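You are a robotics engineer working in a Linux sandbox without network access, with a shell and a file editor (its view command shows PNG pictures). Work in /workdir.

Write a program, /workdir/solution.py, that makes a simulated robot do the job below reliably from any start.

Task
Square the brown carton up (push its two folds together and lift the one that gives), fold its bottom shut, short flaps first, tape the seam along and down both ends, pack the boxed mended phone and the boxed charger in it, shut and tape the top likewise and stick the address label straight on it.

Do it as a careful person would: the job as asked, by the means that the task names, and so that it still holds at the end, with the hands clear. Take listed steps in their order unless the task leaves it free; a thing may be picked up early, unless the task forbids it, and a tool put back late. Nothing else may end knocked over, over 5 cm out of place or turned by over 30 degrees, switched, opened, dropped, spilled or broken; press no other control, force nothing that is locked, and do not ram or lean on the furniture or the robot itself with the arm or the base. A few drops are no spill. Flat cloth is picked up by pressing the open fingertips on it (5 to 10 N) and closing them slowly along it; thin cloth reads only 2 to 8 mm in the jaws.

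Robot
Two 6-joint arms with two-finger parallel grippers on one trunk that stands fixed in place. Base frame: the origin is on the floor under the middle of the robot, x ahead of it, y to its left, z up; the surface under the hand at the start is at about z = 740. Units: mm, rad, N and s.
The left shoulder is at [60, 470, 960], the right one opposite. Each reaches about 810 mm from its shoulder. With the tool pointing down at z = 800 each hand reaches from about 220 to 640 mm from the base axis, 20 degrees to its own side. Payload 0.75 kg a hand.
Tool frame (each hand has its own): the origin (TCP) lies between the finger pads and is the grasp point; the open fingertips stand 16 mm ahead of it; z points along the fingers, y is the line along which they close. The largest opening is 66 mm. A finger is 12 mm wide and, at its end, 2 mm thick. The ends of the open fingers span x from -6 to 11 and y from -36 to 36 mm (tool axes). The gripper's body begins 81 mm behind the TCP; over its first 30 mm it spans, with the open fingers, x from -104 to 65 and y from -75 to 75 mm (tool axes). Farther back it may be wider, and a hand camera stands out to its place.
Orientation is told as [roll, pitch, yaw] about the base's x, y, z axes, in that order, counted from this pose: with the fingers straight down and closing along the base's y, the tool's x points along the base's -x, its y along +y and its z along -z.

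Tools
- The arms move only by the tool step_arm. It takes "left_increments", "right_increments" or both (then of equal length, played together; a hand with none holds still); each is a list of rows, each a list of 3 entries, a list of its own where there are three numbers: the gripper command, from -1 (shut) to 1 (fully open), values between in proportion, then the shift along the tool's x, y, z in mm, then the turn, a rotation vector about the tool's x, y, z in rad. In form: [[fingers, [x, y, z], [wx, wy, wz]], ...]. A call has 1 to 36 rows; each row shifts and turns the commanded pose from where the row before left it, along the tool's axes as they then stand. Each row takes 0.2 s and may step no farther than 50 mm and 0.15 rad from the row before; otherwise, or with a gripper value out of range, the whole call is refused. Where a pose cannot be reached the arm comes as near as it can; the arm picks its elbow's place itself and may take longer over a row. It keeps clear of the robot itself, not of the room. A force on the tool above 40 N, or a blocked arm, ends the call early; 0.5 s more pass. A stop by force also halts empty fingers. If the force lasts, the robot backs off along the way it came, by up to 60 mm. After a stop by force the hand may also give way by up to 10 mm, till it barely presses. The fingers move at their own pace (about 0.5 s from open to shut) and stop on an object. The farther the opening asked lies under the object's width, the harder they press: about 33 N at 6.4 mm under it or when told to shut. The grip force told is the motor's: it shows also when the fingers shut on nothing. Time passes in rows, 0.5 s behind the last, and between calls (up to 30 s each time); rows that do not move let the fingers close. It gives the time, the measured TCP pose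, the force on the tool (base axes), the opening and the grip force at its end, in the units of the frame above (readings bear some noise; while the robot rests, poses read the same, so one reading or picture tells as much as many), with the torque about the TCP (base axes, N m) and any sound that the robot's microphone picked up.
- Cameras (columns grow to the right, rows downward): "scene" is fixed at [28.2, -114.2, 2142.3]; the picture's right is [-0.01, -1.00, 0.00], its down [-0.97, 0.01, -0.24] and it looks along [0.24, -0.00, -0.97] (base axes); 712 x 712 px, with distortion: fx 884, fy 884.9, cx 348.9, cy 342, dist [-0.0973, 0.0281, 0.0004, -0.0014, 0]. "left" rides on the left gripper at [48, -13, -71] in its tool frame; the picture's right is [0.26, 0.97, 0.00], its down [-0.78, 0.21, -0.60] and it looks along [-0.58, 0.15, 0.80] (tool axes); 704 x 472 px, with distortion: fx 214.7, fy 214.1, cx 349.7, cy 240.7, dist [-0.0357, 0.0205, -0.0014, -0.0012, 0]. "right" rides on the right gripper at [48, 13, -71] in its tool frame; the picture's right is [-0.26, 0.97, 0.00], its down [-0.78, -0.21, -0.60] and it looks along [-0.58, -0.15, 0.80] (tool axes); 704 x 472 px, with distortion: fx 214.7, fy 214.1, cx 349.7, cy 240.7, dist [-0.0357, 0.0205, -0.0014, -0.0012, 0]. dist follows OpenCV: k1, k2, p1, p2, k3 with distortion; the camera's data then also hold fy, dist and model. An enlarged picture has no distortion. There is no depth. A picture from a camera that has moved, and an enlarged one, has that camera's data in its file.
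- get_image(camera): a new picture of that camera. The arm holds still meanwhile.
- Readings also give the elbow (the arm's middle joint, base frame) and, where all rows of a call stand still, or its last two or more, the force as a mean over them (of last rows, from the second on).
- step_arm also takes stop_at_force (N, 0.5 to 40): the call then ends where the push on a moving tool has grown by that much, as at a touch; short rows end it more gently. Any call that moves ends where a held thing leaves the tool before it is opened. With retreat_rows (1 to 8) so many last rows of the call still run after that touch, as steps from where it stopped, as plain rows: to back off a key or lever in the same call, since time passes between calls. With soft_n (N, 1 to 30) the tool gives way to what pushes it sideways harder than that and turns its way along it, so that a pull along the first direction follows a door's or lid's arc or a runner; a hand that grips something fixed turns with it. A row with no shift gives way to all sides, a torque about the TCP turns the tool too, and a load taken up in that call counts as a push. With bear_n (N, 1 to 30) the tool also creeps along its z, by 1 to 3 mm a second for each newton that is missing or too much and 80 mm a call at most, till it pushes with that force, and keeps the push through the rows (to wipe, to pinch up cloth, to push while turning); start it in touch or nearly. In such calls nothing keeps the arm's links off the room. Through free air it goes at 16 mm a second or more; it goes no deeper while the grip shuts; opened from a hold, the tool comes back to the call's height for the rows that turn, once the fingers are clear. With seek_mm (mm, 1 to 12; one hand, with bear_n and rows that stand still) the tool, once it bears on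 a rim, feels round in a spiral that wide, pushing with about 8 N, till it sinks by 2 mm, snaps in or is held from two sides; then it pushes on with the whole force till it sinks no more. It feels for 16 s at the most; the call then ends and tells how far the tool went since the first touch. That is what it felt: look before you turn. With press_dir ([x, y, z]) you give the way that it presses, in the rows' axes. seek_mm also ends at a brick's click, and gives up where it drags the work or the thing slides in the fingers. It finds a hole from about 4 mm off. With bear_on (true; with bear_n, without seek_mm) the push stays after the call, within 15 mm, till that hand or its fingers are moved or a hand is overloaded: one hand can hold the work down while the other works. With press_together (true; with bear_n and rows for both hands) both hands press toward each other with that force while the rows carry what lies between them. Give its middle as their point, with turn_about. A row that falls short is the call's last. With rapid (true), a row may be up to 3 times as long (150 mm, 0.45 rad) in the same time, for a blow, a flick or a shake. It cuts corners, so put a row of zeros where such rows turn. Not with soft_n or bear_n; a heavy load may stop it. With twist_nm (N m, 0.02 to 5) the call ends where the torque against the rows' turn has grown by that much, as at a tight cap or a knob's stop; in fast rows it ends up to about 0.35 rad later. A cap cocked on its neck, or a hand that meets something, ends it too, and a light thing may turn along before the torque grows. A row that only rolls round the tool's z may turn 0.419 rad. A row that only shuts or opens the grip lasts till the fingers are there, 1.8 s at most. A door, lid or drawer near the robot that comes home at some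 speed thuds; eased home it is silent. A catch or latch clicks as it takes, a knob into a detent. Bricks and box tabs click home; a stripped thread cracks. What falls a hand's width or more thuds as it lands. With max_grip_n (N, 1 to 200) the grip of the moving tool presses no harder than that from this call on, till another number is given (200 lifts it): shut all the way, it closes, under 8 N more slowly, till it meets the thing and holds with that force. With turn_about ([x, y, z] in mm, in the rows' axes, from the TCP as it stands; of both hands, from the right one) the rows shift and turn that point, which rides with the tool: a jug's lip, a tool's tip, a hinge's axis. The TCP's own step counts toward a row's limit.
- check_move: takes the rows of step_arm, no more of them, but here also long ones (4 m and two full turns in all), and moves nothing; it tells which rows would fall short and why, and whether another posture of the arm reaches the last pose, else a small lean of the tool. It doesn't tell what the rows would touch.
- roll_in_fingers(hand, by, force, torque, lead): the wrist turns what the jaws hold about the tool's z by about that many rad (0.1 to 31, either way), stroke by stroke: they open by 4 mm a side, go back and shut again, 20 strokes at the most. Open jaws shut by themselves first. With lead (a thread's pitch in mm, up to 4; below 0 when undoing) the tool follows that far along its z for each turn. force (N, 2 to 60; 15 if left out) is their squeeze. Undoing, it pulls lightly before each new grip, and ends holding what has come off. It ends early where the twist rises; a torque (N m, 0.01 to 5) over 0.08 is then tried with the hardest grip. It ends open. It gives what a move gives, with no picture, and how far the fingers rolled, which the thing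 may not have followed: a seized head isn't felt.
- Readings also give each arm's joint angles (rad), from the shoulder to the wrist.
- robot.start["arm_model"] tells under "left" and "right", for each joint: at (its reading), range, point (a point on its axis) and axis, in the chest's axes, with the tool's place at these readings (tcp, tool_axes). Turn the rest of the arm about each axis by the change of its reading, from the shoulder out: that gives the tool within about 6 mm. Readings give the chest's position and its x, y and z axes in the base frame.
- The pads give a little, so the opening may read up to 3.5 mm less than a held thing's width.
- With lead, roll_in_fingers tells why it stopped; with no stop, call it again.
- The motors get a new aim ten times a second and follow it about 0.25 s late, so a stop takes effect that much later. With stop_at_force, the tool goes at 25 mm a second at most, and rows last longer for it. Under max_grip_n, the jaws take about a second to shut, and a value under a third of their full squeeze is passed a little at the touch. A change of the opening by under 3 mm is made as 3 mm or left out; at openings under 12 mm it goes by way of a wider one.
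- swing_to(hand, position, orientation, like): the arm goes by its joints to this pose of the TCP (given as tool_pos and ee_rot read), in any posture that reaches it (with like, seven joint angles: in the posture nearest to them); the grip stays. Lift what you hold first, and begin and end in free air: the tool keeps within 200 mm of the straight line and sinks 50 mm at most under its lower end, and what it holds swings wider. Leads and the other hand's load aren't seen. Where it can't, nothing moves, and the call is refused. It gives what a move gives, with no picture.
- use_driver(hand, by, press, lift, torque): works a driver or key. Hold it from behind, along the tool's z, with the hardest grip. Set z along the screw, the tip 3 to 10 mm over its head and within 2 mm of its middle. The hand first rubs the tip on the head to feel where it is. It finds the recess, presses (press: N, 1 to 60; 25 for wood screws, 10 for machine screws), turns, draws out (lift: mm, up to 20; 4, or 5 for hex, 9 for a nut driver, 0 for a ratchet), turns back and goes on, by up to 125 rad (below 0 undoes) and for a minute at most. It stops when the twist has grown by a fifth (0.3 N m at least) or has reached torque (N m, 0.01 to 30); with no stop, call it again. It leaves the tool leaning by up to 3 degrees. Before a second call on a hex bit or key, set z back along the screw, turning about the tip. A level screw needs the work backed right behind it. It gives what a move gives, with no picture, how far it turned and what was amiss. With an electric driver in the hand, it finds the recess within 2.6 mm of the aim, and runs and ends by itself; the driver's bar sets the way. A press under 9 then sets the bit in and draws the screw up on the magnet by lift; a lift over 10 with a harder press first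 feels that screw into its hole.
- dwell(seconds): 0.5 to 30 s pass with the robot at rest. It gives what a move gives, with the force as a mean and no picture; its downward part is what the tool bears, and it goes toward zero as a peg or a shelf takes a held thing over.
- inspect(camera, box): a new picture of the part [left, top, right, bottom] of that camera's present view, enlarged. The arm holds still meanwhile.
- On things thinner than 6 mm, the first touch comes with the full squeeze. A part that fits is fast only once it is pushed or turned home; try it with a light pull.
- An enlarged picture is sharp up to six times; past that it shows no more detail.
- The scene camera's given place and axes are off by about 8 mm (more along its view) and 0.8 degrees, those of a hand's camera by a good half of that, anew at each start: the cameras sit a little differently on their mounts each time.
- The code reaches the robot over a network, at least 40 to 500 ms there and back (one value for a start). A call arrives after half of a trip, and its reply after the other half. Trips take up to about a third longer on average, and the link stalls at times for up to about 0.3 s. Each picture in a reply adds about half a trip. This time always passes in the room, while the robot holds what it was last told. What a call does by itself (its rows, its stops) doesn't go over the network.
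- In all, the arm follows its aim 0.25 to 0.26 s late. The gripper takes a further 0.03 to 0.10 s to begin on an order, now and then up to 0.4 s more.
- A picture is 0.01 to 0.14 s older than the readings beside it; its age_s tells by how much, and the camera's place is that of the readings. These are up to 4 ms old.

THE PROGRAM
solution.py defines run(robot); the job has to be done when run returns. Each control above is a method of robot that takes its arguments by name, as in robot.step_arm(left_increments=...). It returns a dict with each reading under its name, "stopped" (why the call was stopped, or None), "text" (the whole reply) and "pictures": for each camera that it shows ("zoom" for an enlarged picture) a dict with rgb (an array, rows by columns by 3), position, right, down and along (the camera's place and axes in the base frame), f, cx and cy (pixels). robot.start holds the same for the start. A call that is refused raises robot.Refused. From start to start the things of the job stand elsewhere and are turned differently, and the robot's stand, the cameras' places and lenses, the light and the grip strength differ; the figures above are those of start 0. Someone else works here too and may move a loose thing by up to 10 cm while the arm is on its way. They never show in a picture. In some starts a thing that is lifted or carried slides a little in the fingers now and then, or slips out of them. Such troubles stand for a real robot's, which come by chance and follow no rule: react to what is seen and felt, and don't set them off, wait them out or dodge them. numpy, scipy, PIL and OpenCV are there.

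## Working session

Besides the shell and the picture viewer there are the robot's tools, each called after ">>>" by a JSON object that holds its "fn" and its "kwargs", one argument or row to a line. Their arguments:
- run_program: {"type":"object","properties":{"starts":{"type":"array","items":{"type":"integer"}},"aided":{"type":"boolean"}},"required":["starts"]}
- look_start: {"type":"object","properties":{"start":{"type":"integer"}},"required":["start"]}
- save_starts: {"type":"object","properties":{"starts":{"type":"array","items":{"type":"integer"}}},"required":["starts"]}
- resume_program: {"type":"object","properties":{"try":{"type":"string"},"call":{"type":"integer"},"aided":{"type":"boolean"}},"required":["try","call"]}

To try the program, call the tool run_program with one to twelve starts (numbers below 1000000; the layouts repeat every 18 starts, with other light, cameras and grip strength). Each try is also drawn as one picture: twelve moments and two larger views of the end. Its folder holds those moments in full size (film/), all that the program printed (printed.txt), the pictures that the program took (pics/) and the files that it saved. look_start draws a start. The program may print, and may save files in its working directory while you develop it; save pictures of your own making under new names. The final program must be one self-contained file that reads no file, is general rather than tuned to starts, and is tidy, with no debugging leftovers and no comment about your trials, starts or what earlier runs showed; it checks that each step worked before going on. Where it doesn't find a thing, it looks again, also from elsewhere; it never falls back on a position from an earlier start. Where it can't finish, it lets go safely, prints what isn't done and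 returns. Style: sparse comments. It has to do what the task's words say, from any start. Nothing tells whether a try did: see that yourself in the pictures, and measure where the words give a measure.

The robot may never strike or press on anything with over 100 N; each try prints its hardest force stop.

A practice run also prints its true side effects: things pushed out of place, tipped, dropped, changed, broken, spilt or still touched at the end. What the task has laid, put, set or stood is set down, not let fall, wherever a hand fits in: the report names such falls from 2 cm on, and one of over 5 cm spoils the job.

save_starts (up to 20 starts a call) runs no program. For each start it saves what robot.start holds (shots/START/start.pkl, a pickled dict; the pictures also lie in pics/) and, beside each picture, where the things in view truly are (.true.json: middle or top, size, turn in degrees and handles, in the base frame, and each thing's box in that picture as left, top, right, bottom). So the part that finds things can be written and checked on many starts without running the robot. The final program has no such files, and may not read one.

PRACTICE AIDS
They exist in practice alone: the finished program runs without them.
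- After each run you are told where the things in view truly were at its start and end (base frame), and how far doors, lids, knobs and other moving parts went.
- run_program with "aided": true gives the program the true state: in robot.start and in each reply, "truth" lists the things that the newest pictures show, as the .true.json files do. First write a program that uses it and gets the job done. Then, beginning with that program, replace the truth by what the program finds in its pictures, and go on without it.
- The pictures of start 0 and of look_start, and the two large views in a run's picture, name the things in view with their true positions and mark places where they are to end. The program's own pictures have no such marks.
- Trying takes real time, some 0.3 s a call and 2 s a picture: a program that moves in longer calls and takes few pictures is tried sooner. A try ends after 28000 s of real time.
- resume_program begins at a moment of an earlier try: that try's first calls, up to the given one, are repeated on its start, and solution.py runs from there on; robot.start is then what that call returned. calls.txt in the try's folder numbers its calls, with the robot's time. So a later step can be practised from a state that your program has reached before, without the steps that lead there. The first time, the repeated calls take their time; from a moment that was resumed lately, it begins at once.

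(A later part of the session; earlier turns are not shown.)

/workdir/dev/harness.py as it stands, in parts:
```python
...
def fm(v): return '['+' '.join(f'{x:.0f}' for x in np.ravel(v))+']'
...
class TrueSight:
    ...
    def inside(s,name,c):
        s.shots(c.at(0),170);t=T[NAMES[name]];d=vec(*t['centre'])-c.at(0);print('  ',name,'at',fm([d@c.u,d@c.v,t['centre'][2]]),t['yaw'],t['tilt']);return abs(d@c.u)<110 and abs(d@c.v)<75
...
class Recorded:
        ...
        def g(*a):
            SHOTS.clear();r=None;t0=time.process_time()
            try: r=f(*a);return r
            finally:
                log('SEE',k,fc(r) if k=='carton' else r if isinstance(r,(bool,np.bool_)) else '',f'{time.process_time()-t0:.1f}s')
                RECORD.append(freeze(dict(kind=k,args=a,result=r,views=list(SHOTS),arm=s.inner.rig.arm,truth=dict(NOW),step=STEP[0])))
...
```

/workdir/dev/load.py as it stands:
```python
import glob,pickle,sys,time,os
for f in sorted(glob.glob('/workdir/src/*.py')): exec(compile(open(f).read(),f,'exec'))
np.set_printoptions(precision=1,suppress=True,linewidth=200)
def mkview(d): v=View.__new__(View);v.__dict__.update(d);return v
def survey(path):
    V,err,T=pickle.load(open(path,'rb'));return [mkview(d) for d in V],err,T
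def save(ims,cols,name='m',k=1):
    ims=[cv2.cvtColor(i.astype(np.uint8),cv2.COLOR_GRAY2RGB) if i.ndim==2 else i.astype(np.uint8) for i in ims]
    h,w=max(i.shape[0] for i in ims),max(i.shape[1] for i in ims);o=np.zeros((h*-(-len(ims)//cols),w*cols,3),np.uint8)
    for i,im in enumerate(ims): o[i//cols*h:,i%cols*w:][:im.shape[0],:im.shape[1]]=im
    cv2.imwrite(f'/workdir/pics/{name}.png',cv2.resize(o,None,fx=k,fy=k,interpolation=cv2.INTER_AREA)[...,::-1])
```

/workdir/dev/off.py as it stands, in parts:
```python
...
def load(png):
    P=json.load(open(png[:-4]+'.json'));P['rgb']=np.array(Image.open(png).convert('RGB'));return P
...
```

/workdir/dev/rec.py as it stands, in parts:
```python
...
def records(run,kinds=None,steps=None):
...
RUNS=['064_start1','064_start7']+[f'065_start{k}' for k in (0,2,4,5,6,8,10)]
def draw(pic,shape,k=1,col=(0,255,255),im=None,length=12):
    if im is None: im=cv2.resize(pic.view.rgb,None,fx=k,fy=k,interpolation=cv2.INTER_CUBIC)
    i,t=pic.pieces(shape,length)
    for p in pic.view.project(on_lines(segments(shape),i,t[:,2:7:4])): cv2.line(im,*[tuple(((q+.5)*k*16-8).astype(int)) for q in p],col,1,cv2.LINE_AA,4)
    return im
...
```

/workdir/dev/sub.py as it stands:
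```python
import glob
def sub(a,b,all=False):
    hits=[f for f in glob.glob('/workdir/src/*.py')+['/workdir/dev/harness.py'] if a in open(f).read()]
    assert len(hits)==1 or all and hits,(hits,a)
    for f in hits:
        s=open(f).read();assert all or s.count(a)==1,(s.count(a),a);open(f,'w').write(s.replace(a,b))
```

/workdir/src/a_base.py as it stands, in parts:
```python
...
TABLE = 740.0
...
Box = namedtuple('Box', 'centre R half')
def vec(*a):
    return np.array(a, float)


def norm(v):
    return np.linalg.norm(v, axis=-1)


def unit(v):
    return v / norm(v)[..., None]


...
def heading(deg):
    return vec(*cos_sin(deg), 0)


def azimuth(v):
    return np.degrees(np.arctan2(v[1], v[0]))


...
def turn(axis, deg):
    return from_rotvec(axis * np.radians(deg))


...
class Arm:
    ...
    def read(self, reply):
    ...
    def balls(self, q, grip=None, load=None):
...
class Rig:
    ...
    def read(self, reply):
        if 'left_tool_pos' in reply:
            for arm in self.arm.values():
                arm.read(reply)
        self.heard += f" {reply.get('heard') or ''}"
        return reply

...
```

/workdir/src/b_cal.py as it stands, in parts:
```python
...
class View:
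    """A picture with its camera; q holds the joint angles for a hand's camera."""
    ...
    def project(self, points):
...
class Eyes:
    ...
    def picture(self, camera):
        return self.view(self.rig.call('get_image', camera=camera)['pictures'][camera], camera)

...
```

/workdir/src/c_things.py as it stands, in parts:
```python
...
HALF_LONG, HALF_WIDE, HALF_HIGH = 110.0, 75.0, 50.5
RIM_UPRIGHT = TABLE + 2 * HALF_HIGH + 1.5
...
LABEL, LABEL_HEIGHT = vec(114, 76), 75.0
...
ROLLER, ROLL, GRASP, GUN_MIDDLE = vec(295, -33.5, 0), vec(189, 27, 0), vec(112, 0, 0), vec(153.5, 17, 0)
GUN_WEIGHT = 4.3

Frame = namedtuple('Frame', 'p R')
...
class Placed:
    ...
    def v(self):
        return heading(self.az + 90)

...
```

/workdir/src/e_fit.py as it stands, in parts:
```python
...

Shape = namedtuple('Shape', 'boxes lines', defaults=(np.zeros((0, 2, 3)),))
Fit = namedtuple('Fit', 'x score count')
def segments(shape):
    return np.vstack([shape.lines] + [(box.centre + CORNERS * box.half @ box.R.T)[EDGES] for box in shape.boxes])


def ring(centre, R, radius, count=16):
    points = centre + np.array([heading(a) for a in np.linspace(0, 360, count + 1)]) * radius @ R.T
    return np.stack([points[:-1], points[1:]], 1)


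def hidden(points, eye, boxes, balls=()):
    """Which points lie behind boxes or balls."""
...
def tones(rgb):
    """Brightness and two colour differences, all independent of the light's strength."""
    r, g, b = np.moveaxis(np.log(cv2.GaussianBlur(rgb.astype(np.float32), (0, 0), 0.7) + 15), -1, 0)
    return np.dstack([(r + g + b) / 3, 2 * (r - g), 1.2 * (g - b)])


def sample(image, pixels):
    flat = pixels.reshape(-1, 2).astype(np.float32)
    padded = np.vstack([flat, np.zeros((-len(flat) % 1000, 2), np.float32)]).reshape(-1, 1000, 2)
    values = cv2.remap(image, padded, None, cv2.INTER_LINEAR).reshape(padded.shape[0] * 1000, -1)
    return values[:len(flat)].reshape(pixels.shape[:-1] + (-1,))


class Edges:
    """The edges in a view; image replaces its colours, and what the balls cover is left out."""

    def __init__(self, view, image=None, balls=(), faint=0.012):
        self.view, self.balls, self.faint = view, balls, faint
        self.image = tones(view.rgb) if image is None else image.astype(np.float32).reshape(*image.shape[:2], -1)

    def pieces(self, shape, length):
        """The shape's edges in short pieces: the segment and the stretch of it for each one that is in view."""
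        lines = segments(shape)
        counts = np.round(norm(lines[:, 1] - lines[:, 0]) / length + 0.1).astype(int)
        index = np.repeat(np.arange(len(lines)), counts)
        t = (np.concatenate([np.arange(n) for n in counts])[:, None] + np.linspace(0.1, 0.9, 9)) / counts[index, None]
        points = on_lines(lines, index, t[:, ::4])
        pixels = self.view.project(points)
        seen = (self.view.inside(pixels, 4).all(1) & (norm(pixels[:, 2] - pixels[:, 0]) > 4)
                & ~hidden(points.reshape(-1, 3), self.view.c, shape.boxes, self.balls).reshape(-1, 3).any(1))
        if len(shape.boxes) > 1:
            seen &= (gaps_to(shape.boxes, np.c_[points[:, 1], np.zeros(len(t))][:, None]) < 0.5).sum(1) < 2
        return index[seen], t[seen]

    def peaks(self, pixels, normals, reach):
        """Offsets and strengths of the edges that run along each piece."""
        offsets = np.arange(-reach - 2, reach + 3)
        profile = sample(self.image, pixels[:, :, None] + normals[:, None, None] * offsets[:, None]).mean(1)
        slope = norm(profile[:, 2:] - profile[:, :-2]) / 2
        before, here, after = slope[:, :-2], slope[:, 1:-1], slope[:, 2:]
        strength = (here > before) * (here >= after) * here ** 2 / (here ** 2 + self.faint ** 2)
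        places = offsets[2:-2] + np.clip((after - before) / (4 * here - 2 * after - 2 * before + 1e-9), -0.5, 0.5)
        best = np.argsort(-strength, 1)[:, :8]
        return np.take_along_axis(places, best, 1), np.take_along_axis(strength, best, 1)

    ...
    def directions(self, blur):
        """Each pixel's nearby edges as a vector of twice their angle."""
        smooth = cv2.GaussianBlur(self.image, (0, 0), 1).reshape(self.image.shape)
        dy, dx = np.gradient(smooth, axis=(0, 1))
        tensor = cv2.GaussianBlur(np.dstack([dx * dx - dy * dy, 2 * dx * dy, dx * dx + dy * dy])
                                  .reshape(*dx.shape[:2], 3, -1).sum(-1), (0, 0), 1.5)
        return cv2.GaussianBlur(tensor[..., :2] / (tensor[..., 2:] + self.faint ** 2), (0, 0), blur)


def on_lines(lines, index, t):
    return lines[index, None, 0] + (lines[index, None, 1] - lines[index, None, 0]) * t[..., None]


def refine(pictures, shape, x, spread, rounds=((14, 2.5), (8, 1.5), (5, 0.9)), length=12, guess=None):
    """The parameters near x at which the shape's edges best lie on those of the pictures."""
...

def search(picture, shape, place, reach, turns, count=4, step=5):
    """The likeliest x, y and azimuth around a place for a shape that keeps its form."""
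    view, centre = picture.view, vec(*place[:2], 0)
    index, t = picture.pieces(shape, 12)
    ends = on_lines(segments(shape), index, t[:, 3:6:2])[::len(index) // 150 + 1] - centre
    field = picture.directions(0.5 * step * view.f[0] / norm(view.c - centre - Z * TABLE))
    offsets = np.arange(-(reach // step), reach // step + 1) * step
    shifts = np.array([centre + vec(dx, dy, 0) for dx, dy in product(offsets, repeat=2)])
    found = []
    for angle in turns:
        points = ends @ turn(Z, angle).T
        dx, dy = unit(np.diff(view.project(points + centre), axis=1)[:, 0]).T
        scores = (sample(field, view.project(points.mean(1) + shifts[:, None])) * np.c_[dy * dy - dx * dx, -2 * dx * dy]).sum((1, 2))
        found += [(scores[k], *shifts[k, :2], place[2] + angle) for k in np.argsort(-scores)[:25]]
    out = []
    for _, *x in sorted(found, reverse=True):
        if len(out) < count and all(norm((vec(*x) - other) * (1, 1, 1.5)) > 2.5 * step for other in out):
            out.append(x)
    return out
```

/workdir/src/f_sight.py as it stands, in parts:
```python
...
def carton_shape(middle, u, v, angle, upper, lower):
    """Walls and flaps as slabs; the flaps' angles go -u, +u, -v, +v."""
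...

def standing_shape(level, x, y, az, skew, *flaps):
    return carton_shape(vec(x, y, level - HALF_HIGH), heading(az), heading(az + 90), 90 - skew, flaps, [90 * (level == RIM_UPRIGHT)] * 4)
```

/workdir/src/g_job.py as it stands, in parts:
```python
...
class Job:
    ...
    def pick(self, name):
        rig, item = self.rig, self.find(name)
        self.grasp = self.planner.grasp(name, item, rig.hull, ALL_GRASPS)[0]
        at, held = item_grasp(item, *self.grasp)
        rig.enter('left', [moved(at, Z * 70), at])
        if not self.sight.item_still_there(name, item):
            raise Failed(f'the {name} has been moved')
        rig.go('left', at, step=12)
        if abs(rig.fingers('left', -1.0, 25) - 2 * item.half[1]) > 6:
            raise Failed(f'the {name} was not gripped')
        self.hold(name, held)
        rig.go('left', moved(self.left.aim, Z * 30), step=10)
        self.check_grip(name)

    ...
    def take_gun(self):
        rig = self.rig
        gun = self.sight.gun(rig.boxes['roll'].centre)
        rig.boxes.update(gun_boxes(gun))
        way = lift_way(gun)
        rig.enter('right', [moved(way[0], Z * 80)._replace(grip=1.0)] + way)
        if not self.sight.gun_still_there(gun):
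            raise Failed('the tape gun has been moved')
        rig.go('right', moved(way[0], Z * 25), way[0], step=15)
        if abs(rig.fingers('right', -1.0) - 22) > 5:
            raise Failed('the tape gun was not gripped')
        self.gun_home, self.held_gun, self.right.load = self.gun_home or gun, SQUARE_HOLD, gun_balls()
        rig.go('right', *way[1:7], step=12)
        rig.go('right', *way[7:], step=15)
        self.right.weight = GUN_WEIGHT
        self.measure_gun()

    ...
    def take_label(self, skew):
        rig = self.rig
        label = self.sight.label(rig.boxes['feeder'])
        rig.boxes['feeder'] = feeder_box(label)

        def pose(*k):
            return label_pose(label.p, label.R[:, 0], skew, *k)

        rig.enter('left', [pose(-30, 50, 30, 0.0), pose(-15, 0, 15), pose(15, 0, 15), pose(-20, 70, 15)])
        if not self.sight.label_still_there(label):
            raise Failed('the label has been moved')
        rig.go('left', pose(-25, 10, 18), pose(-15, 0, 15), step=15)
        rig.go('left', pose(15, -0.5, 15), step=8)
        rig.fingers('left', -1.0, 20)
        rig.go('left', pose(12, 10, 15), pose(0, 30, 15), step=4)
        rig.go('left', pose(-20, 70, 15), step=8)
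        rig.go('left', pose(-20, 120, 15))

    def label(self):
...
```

```bash
cd /workdir/dev && cat > t1.py <<'E'
from rec import *
import json
ims=[]
G=np.stack(np.meshgrid(np.arange(320,520,8.),np.arange(-400,250,8.),[740.]),-1).reshape(-1,3)
np.set_printoptions(precision=2)
for s in range(18):
    st=pickle.load(open(f'/workdir/shots/{s}/start.pkl','rb'));v=View(st['pictures']['scene'],'scene');t=tones(v.rgb)
    p=v.project(G);a=sample(t,p[v.inside(p)]);a=a[a[:,0]>np.percentile(a[:,0],50)];ref=np.median(a,0);d=t-ref
    tr={x['name']:x for x in json.load(open(f'/workdir/shots/{s}/pics/000_scene.true.json'))['things']}
    o=f'{s:2d} {ref}'
    for n,key in (('boxed mended phone',lambda d:-d[:,1]-d[:,2]),('label feeder',lambda d:-d[:,0]),('grey caddy',lambda d:-d[:,0]),('address label',lambda d:d[:,0]),('red tape gun',lambda d:d[:,1]-d[:,2]),('boxed charger',lambda d:d[:,2]-d[:,1])):
        if n in tr and 'box' in tr[n]:
            l,tp,r,b=tr[n]['box'];q=d[max(tp,0):b,max(l,0):r].reshape(-1,3);k=key(q);lo,hi=(88,97) if 'gun' in n else (60,85);q=q[(k>np.percentile(k,lo))&(k<np.percentile(k,hi))];o+=f' {n.split()[-1][:3]}'+fm(np.median(q,0)*100)
    print(o)
E
python3 t1.py
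```

```text
 0 [5.01 0.22 0.3 ] pho[-32 -63 -69] fee[-63 -29 -31] cad[-79 -22 -26] lab[43 -19 -23] gun[-17 104 -21] cha[-42 6 42]
 1 [5.14 0.34 0.31] pho[-62 -45 -51] fee[-59 -26 -28] cad[-71 -21 -25] lab[35 -25 -24] gun[-25 123 -17] cha[-14 8 102]
 2 [4.94 0.32 0.4 ] pho[-18 -75 -76] fee[-38 -40 -38] cad[-51 -36 -35] lab[57 -34 -35] cha[9 -6 78]
 3 [5.17 0.35 0.31] pho[-86 -21 -23] fee[-63 -28 -27] cad[-71 -22 -23] lab[36 -24 -22] cha[2 3 58]
 4 [5.13 0.37 0.37] fee[-72 -18 -23] cad[-55 -26 -29] lab[42 -29 -31] gun[-24 125 -18] cha[12 -10 51]
 5 [5.19 0.21 0.28] pho[-44 -72 -72] fee[-60 -25 -28] cad[-66 -27 -30] lab[40 -21 -28] gun[-80 73 -3] cha[-10 10 95]
 6 [4.88 0.42 0.4 ] pho[-7 -72 -73] fee[-35 -33 -31] lab[53 -36 -33] gun[-33 63 -3] cha[15 -7 66]
 7 [5.03 0.01 0.23] pho[-8 -44 -55] fee[-38 -31 -37] lab[50 -23 -24] gun[-13 106 -27] cha[15 -1 62]
 8 [5.11 0.21 0.35] pho[-46 -86 -78] fee[-63 -26 -30] lab[42 -23 -25] gun[-31 131 -17] cha[-7 9 92]
 9 [5.05 0.31 0.34] pho[-24 -72 -71] fee[-50 -27 -29] lab[49 -25 -26] gun[-67 15 -2] cha[2 5 90]
10 [5.03 0.22 0.28] pho[-7 -47 -55] fee[-69 -21 -25] cad[-65 -21 -25] lab[45 -20 -24] cha[-2 11 85]
11 [5.01 0.13 0.25] pho[-11 -37 -46] fee[-55 -27 -28] cad[-64 -22 -26] lab[48 -20 -24]
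12 [5.02 0.33 0.37] pho[-14 -58 -66] fee[-43 -28 -31] cad[-57 -23 -27] lab[53 -31 -27] gun[-27 92 -18] cha[5 7 102]
13 [4.96 0.31 0.34] pho[-11 -57 -64] fee[-44 -29 -32] cad[-54 -29 -33] lab[54 -24 -26] gun[-49 28 -3] cha[5 8 90]
14 [5.05 0.22 0.26] pho[-14 -43 -51] fee[-47 -28 -29] cad[-62 -20 -24] lab[49 -20 -24] cha[-0 8 71]
15 [5.27 0.23 0.27] pho[-29 -59 -59] fee[-49 -13 -15] cad[-80 -19 -22] lab[32 -23 -27] gun[-21 122 -13] cha[-54 -2 16]
16 [5.07 0.44 0.42] pho[-16 -79 -76] fee[-23 -22 -19] cad[-48 -35 -34] lab[47 -39 -36] cha[22 -20 27]
17 [4.95 0.2  0.28] pho[11 -34 -45] fee[-59 -28 -30] lab[50 -19 -24] gun[-40 82 -15] cha[2 10 80]
```

```bash
cd /workdir/dev && cat > t1.py <<'E'
from rec import *
ims=[]
for run in ('065_start0','065_start5','064_start7'):
    R=records(run,['held_gun'])
    print(run,len(R))
    for r in (R[0],R[3],R[-1]): ims.append(r['views'][0].rgb)
save(ims,3,k=0.9)
E
python3 t1.py
```

```text
065_start0 10
065_start5 10
064_start7 14
```

View /workdir/pics/m.png

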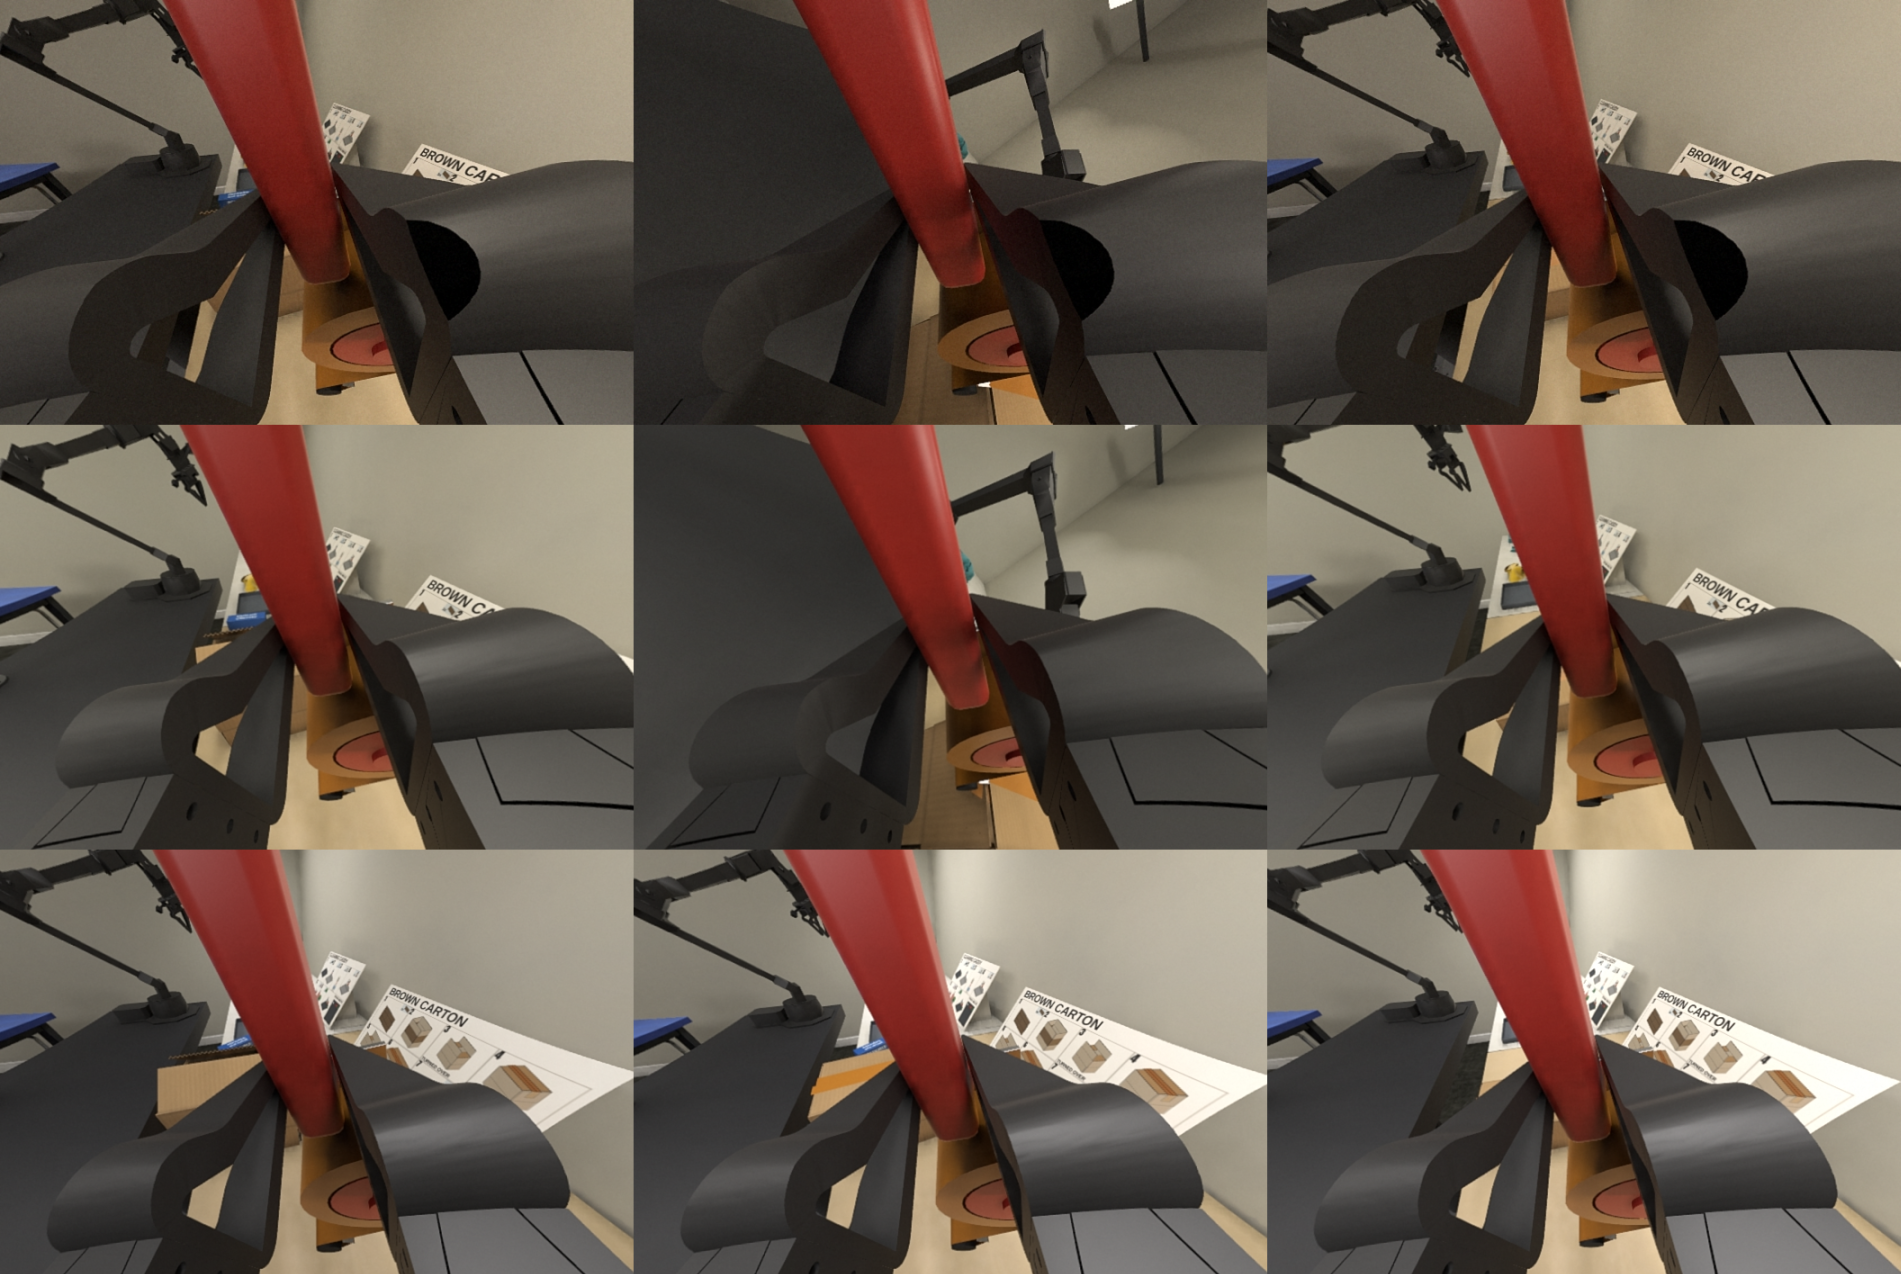

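```bash
cd /workdir && python3 - <<'E'
import sys;sys.path.insert(0,'dev')
from sub import sub
sub('''    """The edges in a view; image replaces its colours, and what the balls cover is left out."""

    def __init__(self, view, image=None, balls=(), faint=0.012):
        self.view, self.balls, self.faint = view, balls, faint
        self.image = tones(view.rgb) if image is None else image.astype(np.float32).reshape(*image.shape[:2], -1)
''','''    """The edges in a view, but for those behind the given boxes and balls."""

    def __init__(self, view, boxes=(), balls=()):
        self.view, self.image = view, tones(view.rgb)
        self.boxes, self.balls = list(boxes), [ball for ball in balls if norm(ball[:3] - view.c) > ball[3] + 5]

    def sees(self, points, boxes=()):
        covered = hidden(points.reshape(-1, 3), self.view.c, self.boxes + list(boxes), self.balls)
        return self.view.inside(self.view.project(points), 4) & ~covered.reshape(points.shape[:-1])

    def at(self, points, boxes=()):
        """The tones of those points that are in view."""
        points = points[self.sees(points, boxes)]
        return sample(self.image, self.view.project(points)) if len(points) else np.zeros((0, 3))
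''')
sub('''        seen = (self.view.inside(pixels, 4).all(1) & (norm(pixels[:, 2] - pixels[:, 0]) > 4)
                & ~hidden(points.reshape(-1, 3), self.view.c, shape.boxes, self.balls).reshape(-1, 3).any(1))
''','''        seen = self.sees(points, shape.boxes).all(1) & (norm(pixels[:, 2] - pixels[:, 0]) > 4)
''')
sub('self.faint ** 2','FAINT ** 2',all=True)
sub("Shape = namedtuple('Shape'","FAINT = 0.012\n\nShape = namedtuple('Shape'")
sub('''        smooth = cv2.GaussianBlur(self.image, (0, 0), 1).reshape(self.image.shape)
        dy, dx = np.gradient(smooth, axis=(0, 1))
        tensor = cv2.GaussianBlur(np.dstack([dx * dx - dy * dy, 2 * dx * dy, dx * dx + dy * dy])
                                  .reshape(*dx.shape[:2], 3, -1).sum(-1), (0, 0), 1.5)
''','''        dy, dx = np.gradient(cv2.GaussianBlur(self.image, (0, 0), 1), axis=(0, 1))
        tensor = cv2.GaussianBlur(np.dstack([k.sum(-1) for k in (dx * dx - dy * dy, 2 * dx * dy, dx * dx + dy * dy)]), (0, 0), 1.5)
''')
s=open('src/e_fit.py').read()
s=s[:s.index('def search(')]+'''def grid(centre, reach, step=5, axes=np.eye(3)):
    """Level points around a centre, as far as reach along the first two axes."""
    i, j = np.meshgrid(*[np.arange(-(k // step), k // step + 1) * step for k in np.broadcast_to(reach, 2)], indexing='ij')
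    return centre + i[..., None] * axes[:, 0] + j[..., None] * axes[:, 1]


def search(picture, shape, places, azimuths, count=4):
    """The likeliest x, y and azimuth for a shape that keeps its form."""
    view, centre = picture.view, np.median(places, 0)
    field = picture.directions(2.5 * view.f[0] / norm(view.c - centre))
    found = []
    for az in azimuths:
        placed = shape(*centre[:2], az)
        index, t = picture.pieces(placed, 12)
        if len(index) > 10:
            ends = on_lines(segments(placed), index, t[:, 3:6:2])[::len(index) // 100 + 1]
            dx, dy = unit(np.diff(view.project(ends), axis=1)[:, 0]).T
            along = sample(field, view.project(ends.mean(1) + (places - centre)[:, None])) * np.c_[dy * dy - dx * dx, -2 * dx * dy]
            scores = along.sum(2).mean(1)
            found += [(scores[k], *places[k, :2], az) for k in np.argsort(-scores)[:25]]
    out = []
    for _, *x in sorted(found, reverse=True):
        if len(out) < count and all(norm((vec(*x) - other) * (1, 1, 1.5)) > 12 for other in out):
            out.append(x)
    return out
'''
open('src/e_fit.py','w').write(s)
E
cat > dev/t1.py <<'E'
from rec import *
ims=[]
for run in ('065_start0','065_start5','065_start10'):
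    R=records(run,['gun','label'])
    for r in (R[0],R[-1]): ims.append(r['views'][0].rgb)
save(ims,3,k=0.9)
E
cd dev; python3 t1.py
```

```text
(no output)
```

View /workdir/pics/m.png

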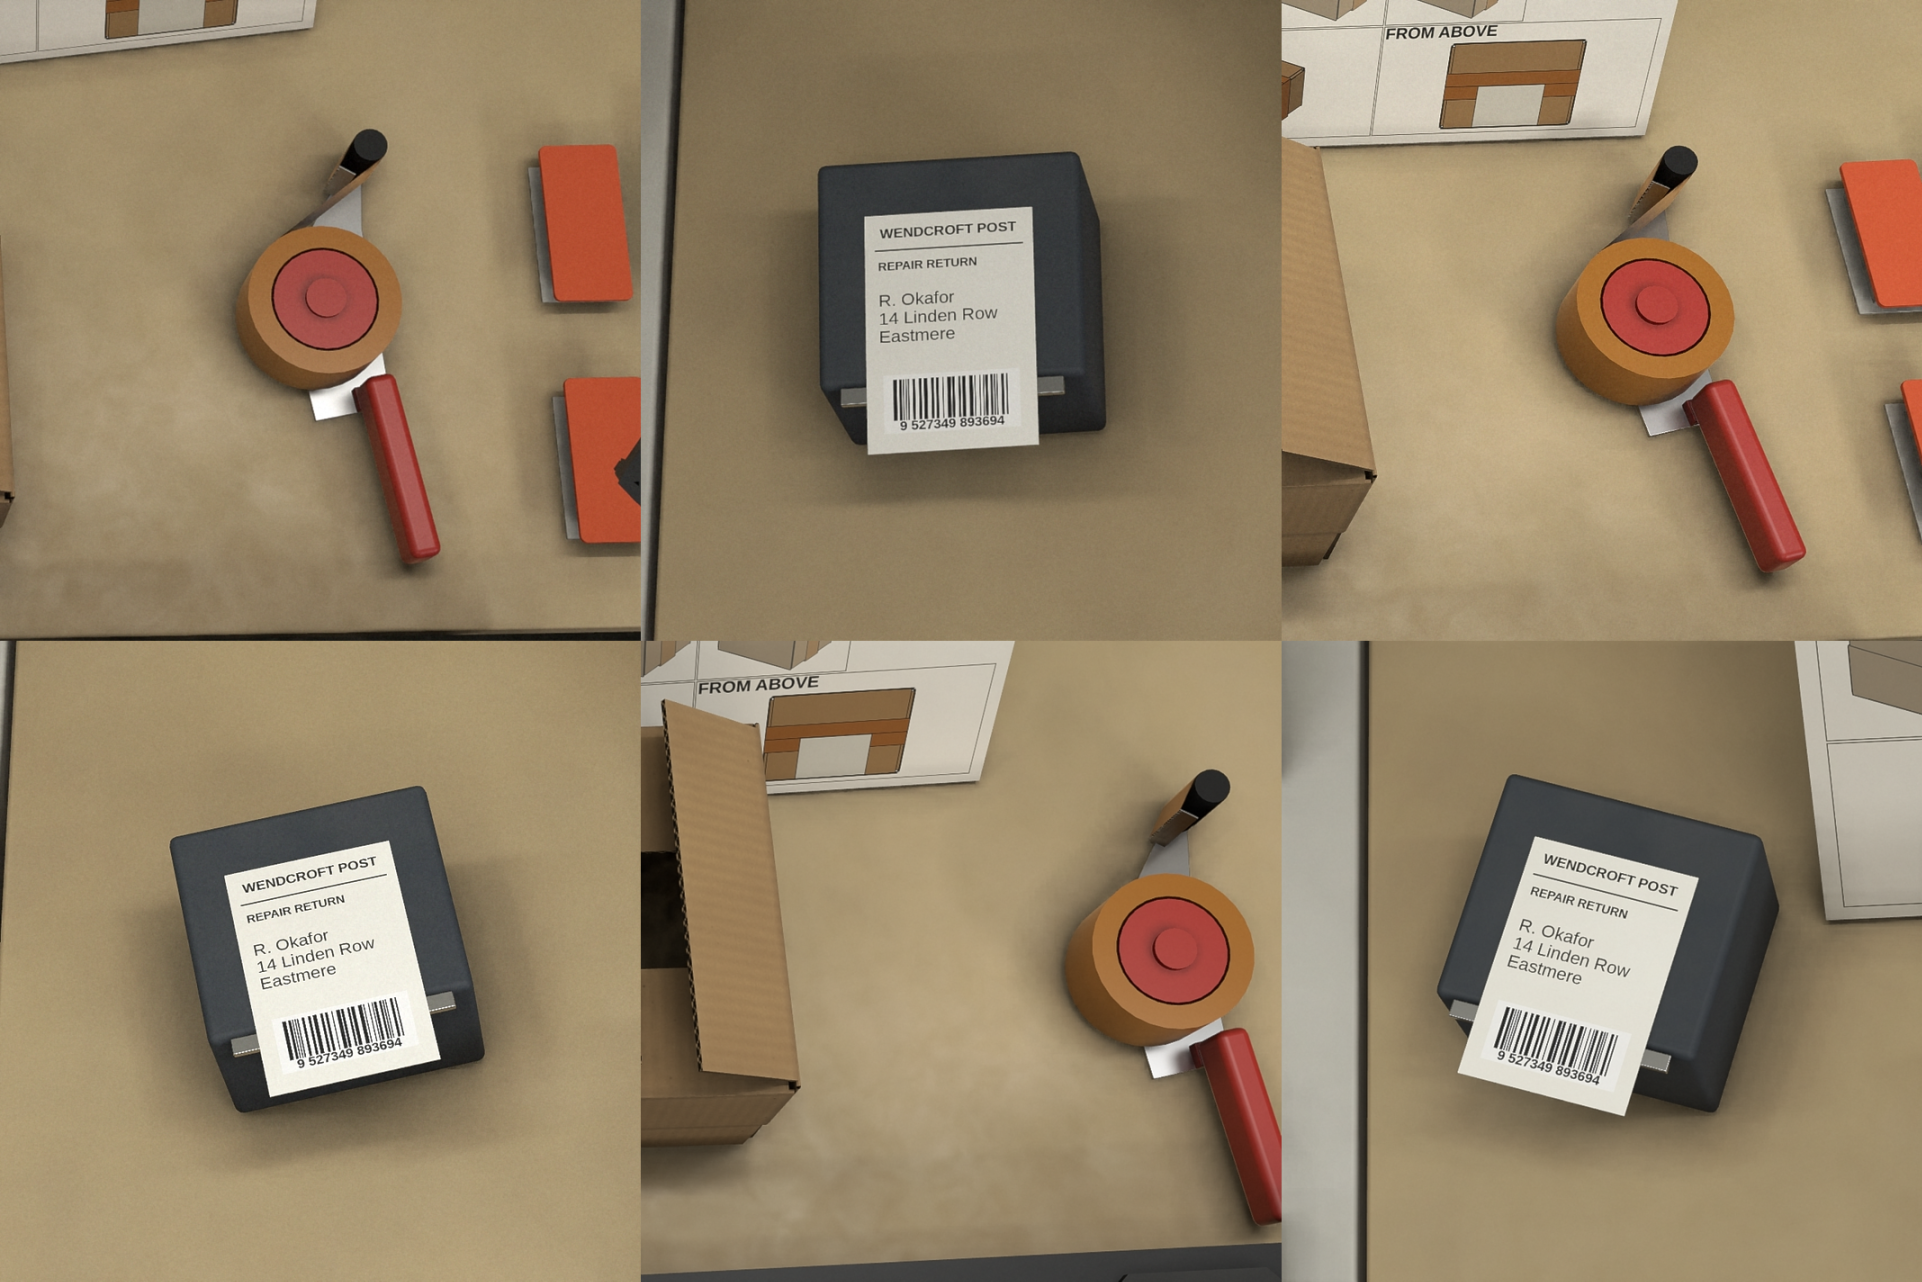

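```bash
cd /workdir && python3 - <<'E'
s=open('src/f_sight.py').read()
s=s[:s.index('def standing_shape')]+'''def standing_shape(level, x, y, az, skew, *flaps):
    return carton_shape(vec(x, y, level - HALF_HIGH), heading(az), heading(az + 90), 90 - skew, flaps, [90 * (level == RIM_UPRIGHT)] * 4)


def gun_shape(gun):
    def rim(centre, z, radius, count):
        return ring(gun.p + gun.R @ (centre + Z * z), gun.R, radius, count)
    return Shape([Box(gun.p + gun.R @ vec(65, 0, 0), gun.R, vec(64.5, 11, 16.5))],
                 np.vstack([rim(HUB, 25, 53, 24), rim(HUB, 25, 37, 18), rim(HUB, 29, 14, 8), rim(ROLLER, 27, 12, 7)]))


def gun_at(x, y, az):
    """The gun lying with its hub at x, y."""
    return Frame(vec(x, y, TABLE + 29) - turn(Z, az) @ HUB, turn(Z, az))


def label_at(x, y, az, height=TABLE + LABEL_HEIGHT):
    return Frame(vec(x, y, height), turn(Z, az))


def label_lines(label):
    corners = label.p + vec((1, 1), (1, -1), (-1, -1), (-1, 1), (1, 1)) * LABEL / 2 @ label.R[:, :2].T
    return np.stack([corners[:-1], corners[1:]], 1)


def leaflet_box(x, y, az, half=(0.5, 210, 148.5)):
    """The leaflet that leans back from its lower edge at x, y."""
    R = turn(Z, az) @ turn(Y, 36)
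    return Box(vec(x, y, TABLE) + R[:, 2] * (half[2] - 1) + R[:, 0] * (half[0] - 4), R, vec(*half))


def item_box(half, x, y, az):
    return Box(vec(x, y, TABLE + half[2]), turn(Z, az), half)


# A thing's tones less the table's, weighted like this, exceed 1.
COLOURS = {'phone': vec(0, -1.5, -1.5), 'charger': vec(0, -3, 3), 'gun': vec(0, 2, -2), 'label': vec(2.2, -1.1, -1.1)}
'''
open('src/f_sight.py','w').write(s)
import sys;sys.path.insert(0,'dev')
from sub import sub
sub('GUN_WEIGHT = 4.3','HUB, GUN_WEIGHT = vec(191, 26, 0), 4.3')
E
cat > dev/t2.py <<'E'
from rec import *
# fit the gun's geometry
def shape(x,y,az,hs,ht,zt,R1,R2,rs,rt,rz,hl,hw,hh,bz):
    gun=gun_at(x,y,az)
    def rim(c,z,r,n): return ring(gun.p+gun.R@(c+Z*z),gun.R,r,n)
    return Shape([Box(gun.p+gun.R@vec(65+hs,ht,0),gun.R,vec(hl,hw,hh))],np.vstack([rim(HUB,zt,R1,24),rim(HUB,zt,R2,18),rim(HUB,bz,14,8),rim(vec(rs,rt,0),rz,12,7)]))
ims=[]
for run in RUNS:
    r=records(run,['gun'])[0];g=r['result'];p=Edges(r['views'][0]);h=g.p+g.R@HUB
    f=refine([p],lambda *x:gun_shape(gun_at(*x)),[*h[:2],azimuth(g.R[:,0])],(5,5,2))
    f2=refine([p],shape,[*f.x,0,0,25,53,37,295,-33.5,27,64.5,11,16.5,29],(2,2,.01,2,2,.01,1,1,2,2,.01,1,1,.01,2),rounds=((5,1.2),(5,.9),(4,.7)))
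    print(run,f.x-[*h[:2],azimuth(g.R[:,0])],round(f.score,2),f.count,f2.x[3:],round(f2.score,2))
    ims.append(draw(p,gun_shape(gun_at(*f.x)))[100:660,200:600])
save(ims[:4],4)
E
cd dev; python3 t2.py
```

```text
064_start1 [ 0.6 -0.2 -0.4] 0.57 105 [  1.5   0.1  25.   54.5  36.6 296.  -33.2  27.   64.   10.8  16.5  26.8] 0.76
064_start7 [4.7 4.2 0.3] 0.55 105 [  1.8   0.2  25.   54.3  36.6 295.6 -33.3  27.   64.1  10.7  16.5  29.9] 0.75
065_start0 [ 9.5  0.6 -0.1] 0.52 105 [  1.7   0.2  25.   54.4  36.7 295.5 -33.3  27.   64.3  10.6  16.5  27.4] 0.73
065_start2 [-0.8  3.1 -0.2] 0.59 105 [  1.3   1.1  25.   54.2  36.7 295.7 -33.   27.   65.   11.1  16.5  28. ] 0.73
065_start4 [2.2 4.2 0.1] 0.57 101 [  1.9   0.6  25.   54.1  36.5 295.  -33.1  27.   64.9  10.8  16.5  27.7] 0.75
065_start5 [-0.7 -0.5 -0.6] 0.59 105 [  1.7   0.9  25.   54.2  37.9 295.3 -33.9  27.   64.3  10.8  16.5  30.6] 0.79
065_start6 [-5.6  0.6 -0.6] 0.62 105 [  1.7   0.9  25.   54.1  37.9 295.3 -33.2  27.   64.8  11.   16.5  27.7] 0.75
065_start8 [-6.3  2.8 -0.1] 0.64 105 [  2.2   0.7  25.   53.8  36.3 294.7 -32.2  27.   64.   10.7  16.5  28.3] 0.74
065_start10 [ 1.7 -0.8 -0.9] 0.53 93 [  2.1   0.6  25.   54.2  36.5 295.6 -33.2  27.   64.4  10.8  16.5  27.6] 0.73
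```

View /workdir/pics/m.png

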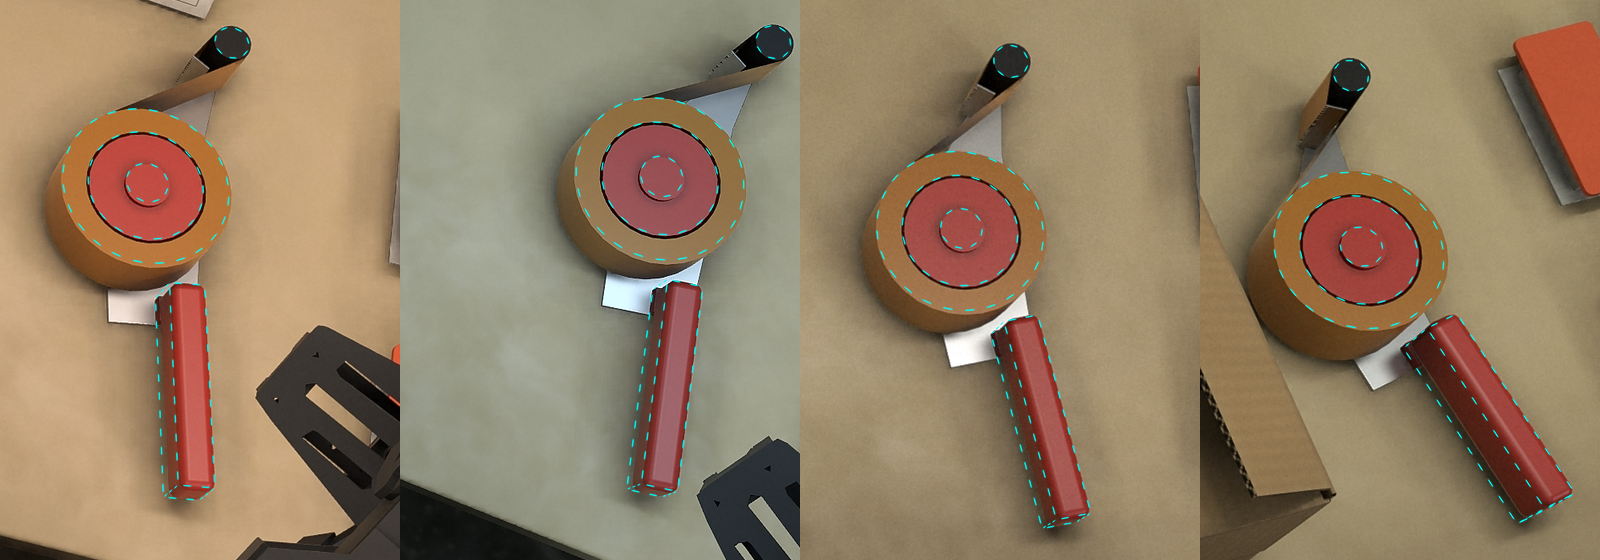

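```bash
cd /workdir && python3 - <<'E'
import sys;sys.path.insert(0,'dev')
from sub import sub
sub('HUB, GUN_WEIGHT = vec(191, 26, 0), 4.3','GUN_WEIGHT = 4.3')
sub('vec(189, 27, 0)','vec(190, 26, 0)')
sub('''    return Shape([Box(gun.p + gun.R @ vec(65, 0, 0), gun.R, vec(64.5, 11, 16.5))],
                 np.vstack([rim(HUB, 25, 53, 24), rim(HUB, 25, 37, 18), rim(HUB, 29, 14, 8), rim(ROLLER, 27, 12, 7)]))''',
'''    return Shape([Box(gun.p + gun.R @ vec(65.7, 0.5, 0), gun.R, vec(64.5, 10.8, 16.5))],
                 np.vstack([rim(ROLL, 25, 54.5, 24), rim(ROLL, 25, 38.4, 18), rim(ROLL, 25, 36.8, 18),
                            rim(ROLL, 28, 14.5, 8), rim(ROLLER, 27, 12.5, 7)]))''')
sub('turn(Z, az) @ HUB','turn(Z, az) @ ROLL')
E
cat > dev/t2.py <<'E'
from rec import *
def edges(r,v): return Edges(v,[],np.vstack([a.balls(a.q) for a in r['arm'].values()]))
for run in RUNS:
    o=run+' '
    for r in records(run,['gun_still_there','label_still_there','item_still_there']):
        g=r['args'][-1]
        if r['kind'][0]=='g': x=[*(g.p+g.R@ROLL)[:2],azimuth(g.R[:,0])];sh=lambda *x:gun_shape(gun_at(*x))
        elif r['kind'][0]=='l': x=[*g.p[:2],azimuth(g.R[:,0])];sh=lambda *x:Shape([],label_lines(label_at(*x)))
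        else: x=[*g.centre[:2],azimuth(g.R[:,0])];sh=lambda *x:Shape([item_box(g.half,*x)])
        if r['step'] in (1,16): continue
        o+=' | '+r['kind'][0]
        for v in r['views']:
            f=refine([edges(r,v)],sh,x,(8,8,2),rounds=((25,3),(14, 2.5), (8, 1.5), (5, 0.9)));o+=f' {fm(f.x-x)}{f.score*10:.0f}/{f.count}'
    print(o)
E
cd dev; python3 t2.py
```

```text
064_start1  | g [0 -1 -0]8/65 [1 -1 0]6/79 | i [1 -0 0]6/37 [0 -0 0]9/28 | i [2 0 0]6/54 [1 -1 -0]9/28 | l [1 1 -0]6/32 [-7 2 -0]6/26
064_start7  | g [4 4 0]8/77 [7 3 1]6/74 | g [5 4 0]8/79 [8 3 0]6/72 | i [-1 4 0]7/35 [-2 3 0]9/27 | i [-1 3 0]9/34 [-2 3 0]9/25 | l [1 5 0]7/30 [1 1 0]7/24
065_start0  | g [9 0 -0]8/93 [10 -0 0]6/84 | i [9 1 1]8/18 [8 0 0]9/28 | i [8 1 0]7/37 [8 1 -0]9/25 | l [3 1 1]6/30 [9 -1 0]7/25
065_start2  | g [-1 2 -0]8/115 [0 2 0]7/70 | i [-1 2 0]9/14 [-1 2 0]9/27 | i [-2 3 -0]8/23 [-3 4 -0]7/23 | l [0 2 1]6/28 [-1 1 -0]7/23
065_start4  | g [4 4 0]7/107 [5 3 1]6/74 | i [2 3 -0]8/27 [2 2 -0]9/26 | i [1 3 0]8/29 [2 4 1]7/25 | l [2 3 0]7/32 [2 3 -0]8/25
065_start5  | g [1 -1 -1]7/103 [2 -1 0]6/81 | i [6 -1 0]7/31 [5 -2 -1]9/28 | i [6 -0 -0]7/37 [5 -1 -0]9/28 | l [-1 -3 -0]8/28 [5 -3 -1]7/24
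065_start6  | g [-5 -0 -1]7/111 [-6 -2 1]6/79 | i [-0 0 -0]10/6 [-1 -1 -1]9/28 | i [0 -1 -0]8/29 [-3 -3 -1]9/25 | l [-1 -2 -0]8/29 [-3 -3 -0]7/28
065_start8  | g [-6 2 -0]6/106 [-8 0 2]5/77 | i [-4 -1 -0]8/34 [-4 -1 -0]6/28 | i [-4 -2 1]7/42 [-9 -3 -0]6/23 | l [-5 -1 0]10/29 [7 -0 0]7/26
065_start10  | g [2 -1 -1]7/99 [2 -2 1]6/83 | i [7 -0 0]8/25 [6 -2 0]7/29 | i [6 0 -0]6/32 [6 -1 -0]9/29 | l [6 -0 -0]5/32 [6 -4 -0]7/25
```

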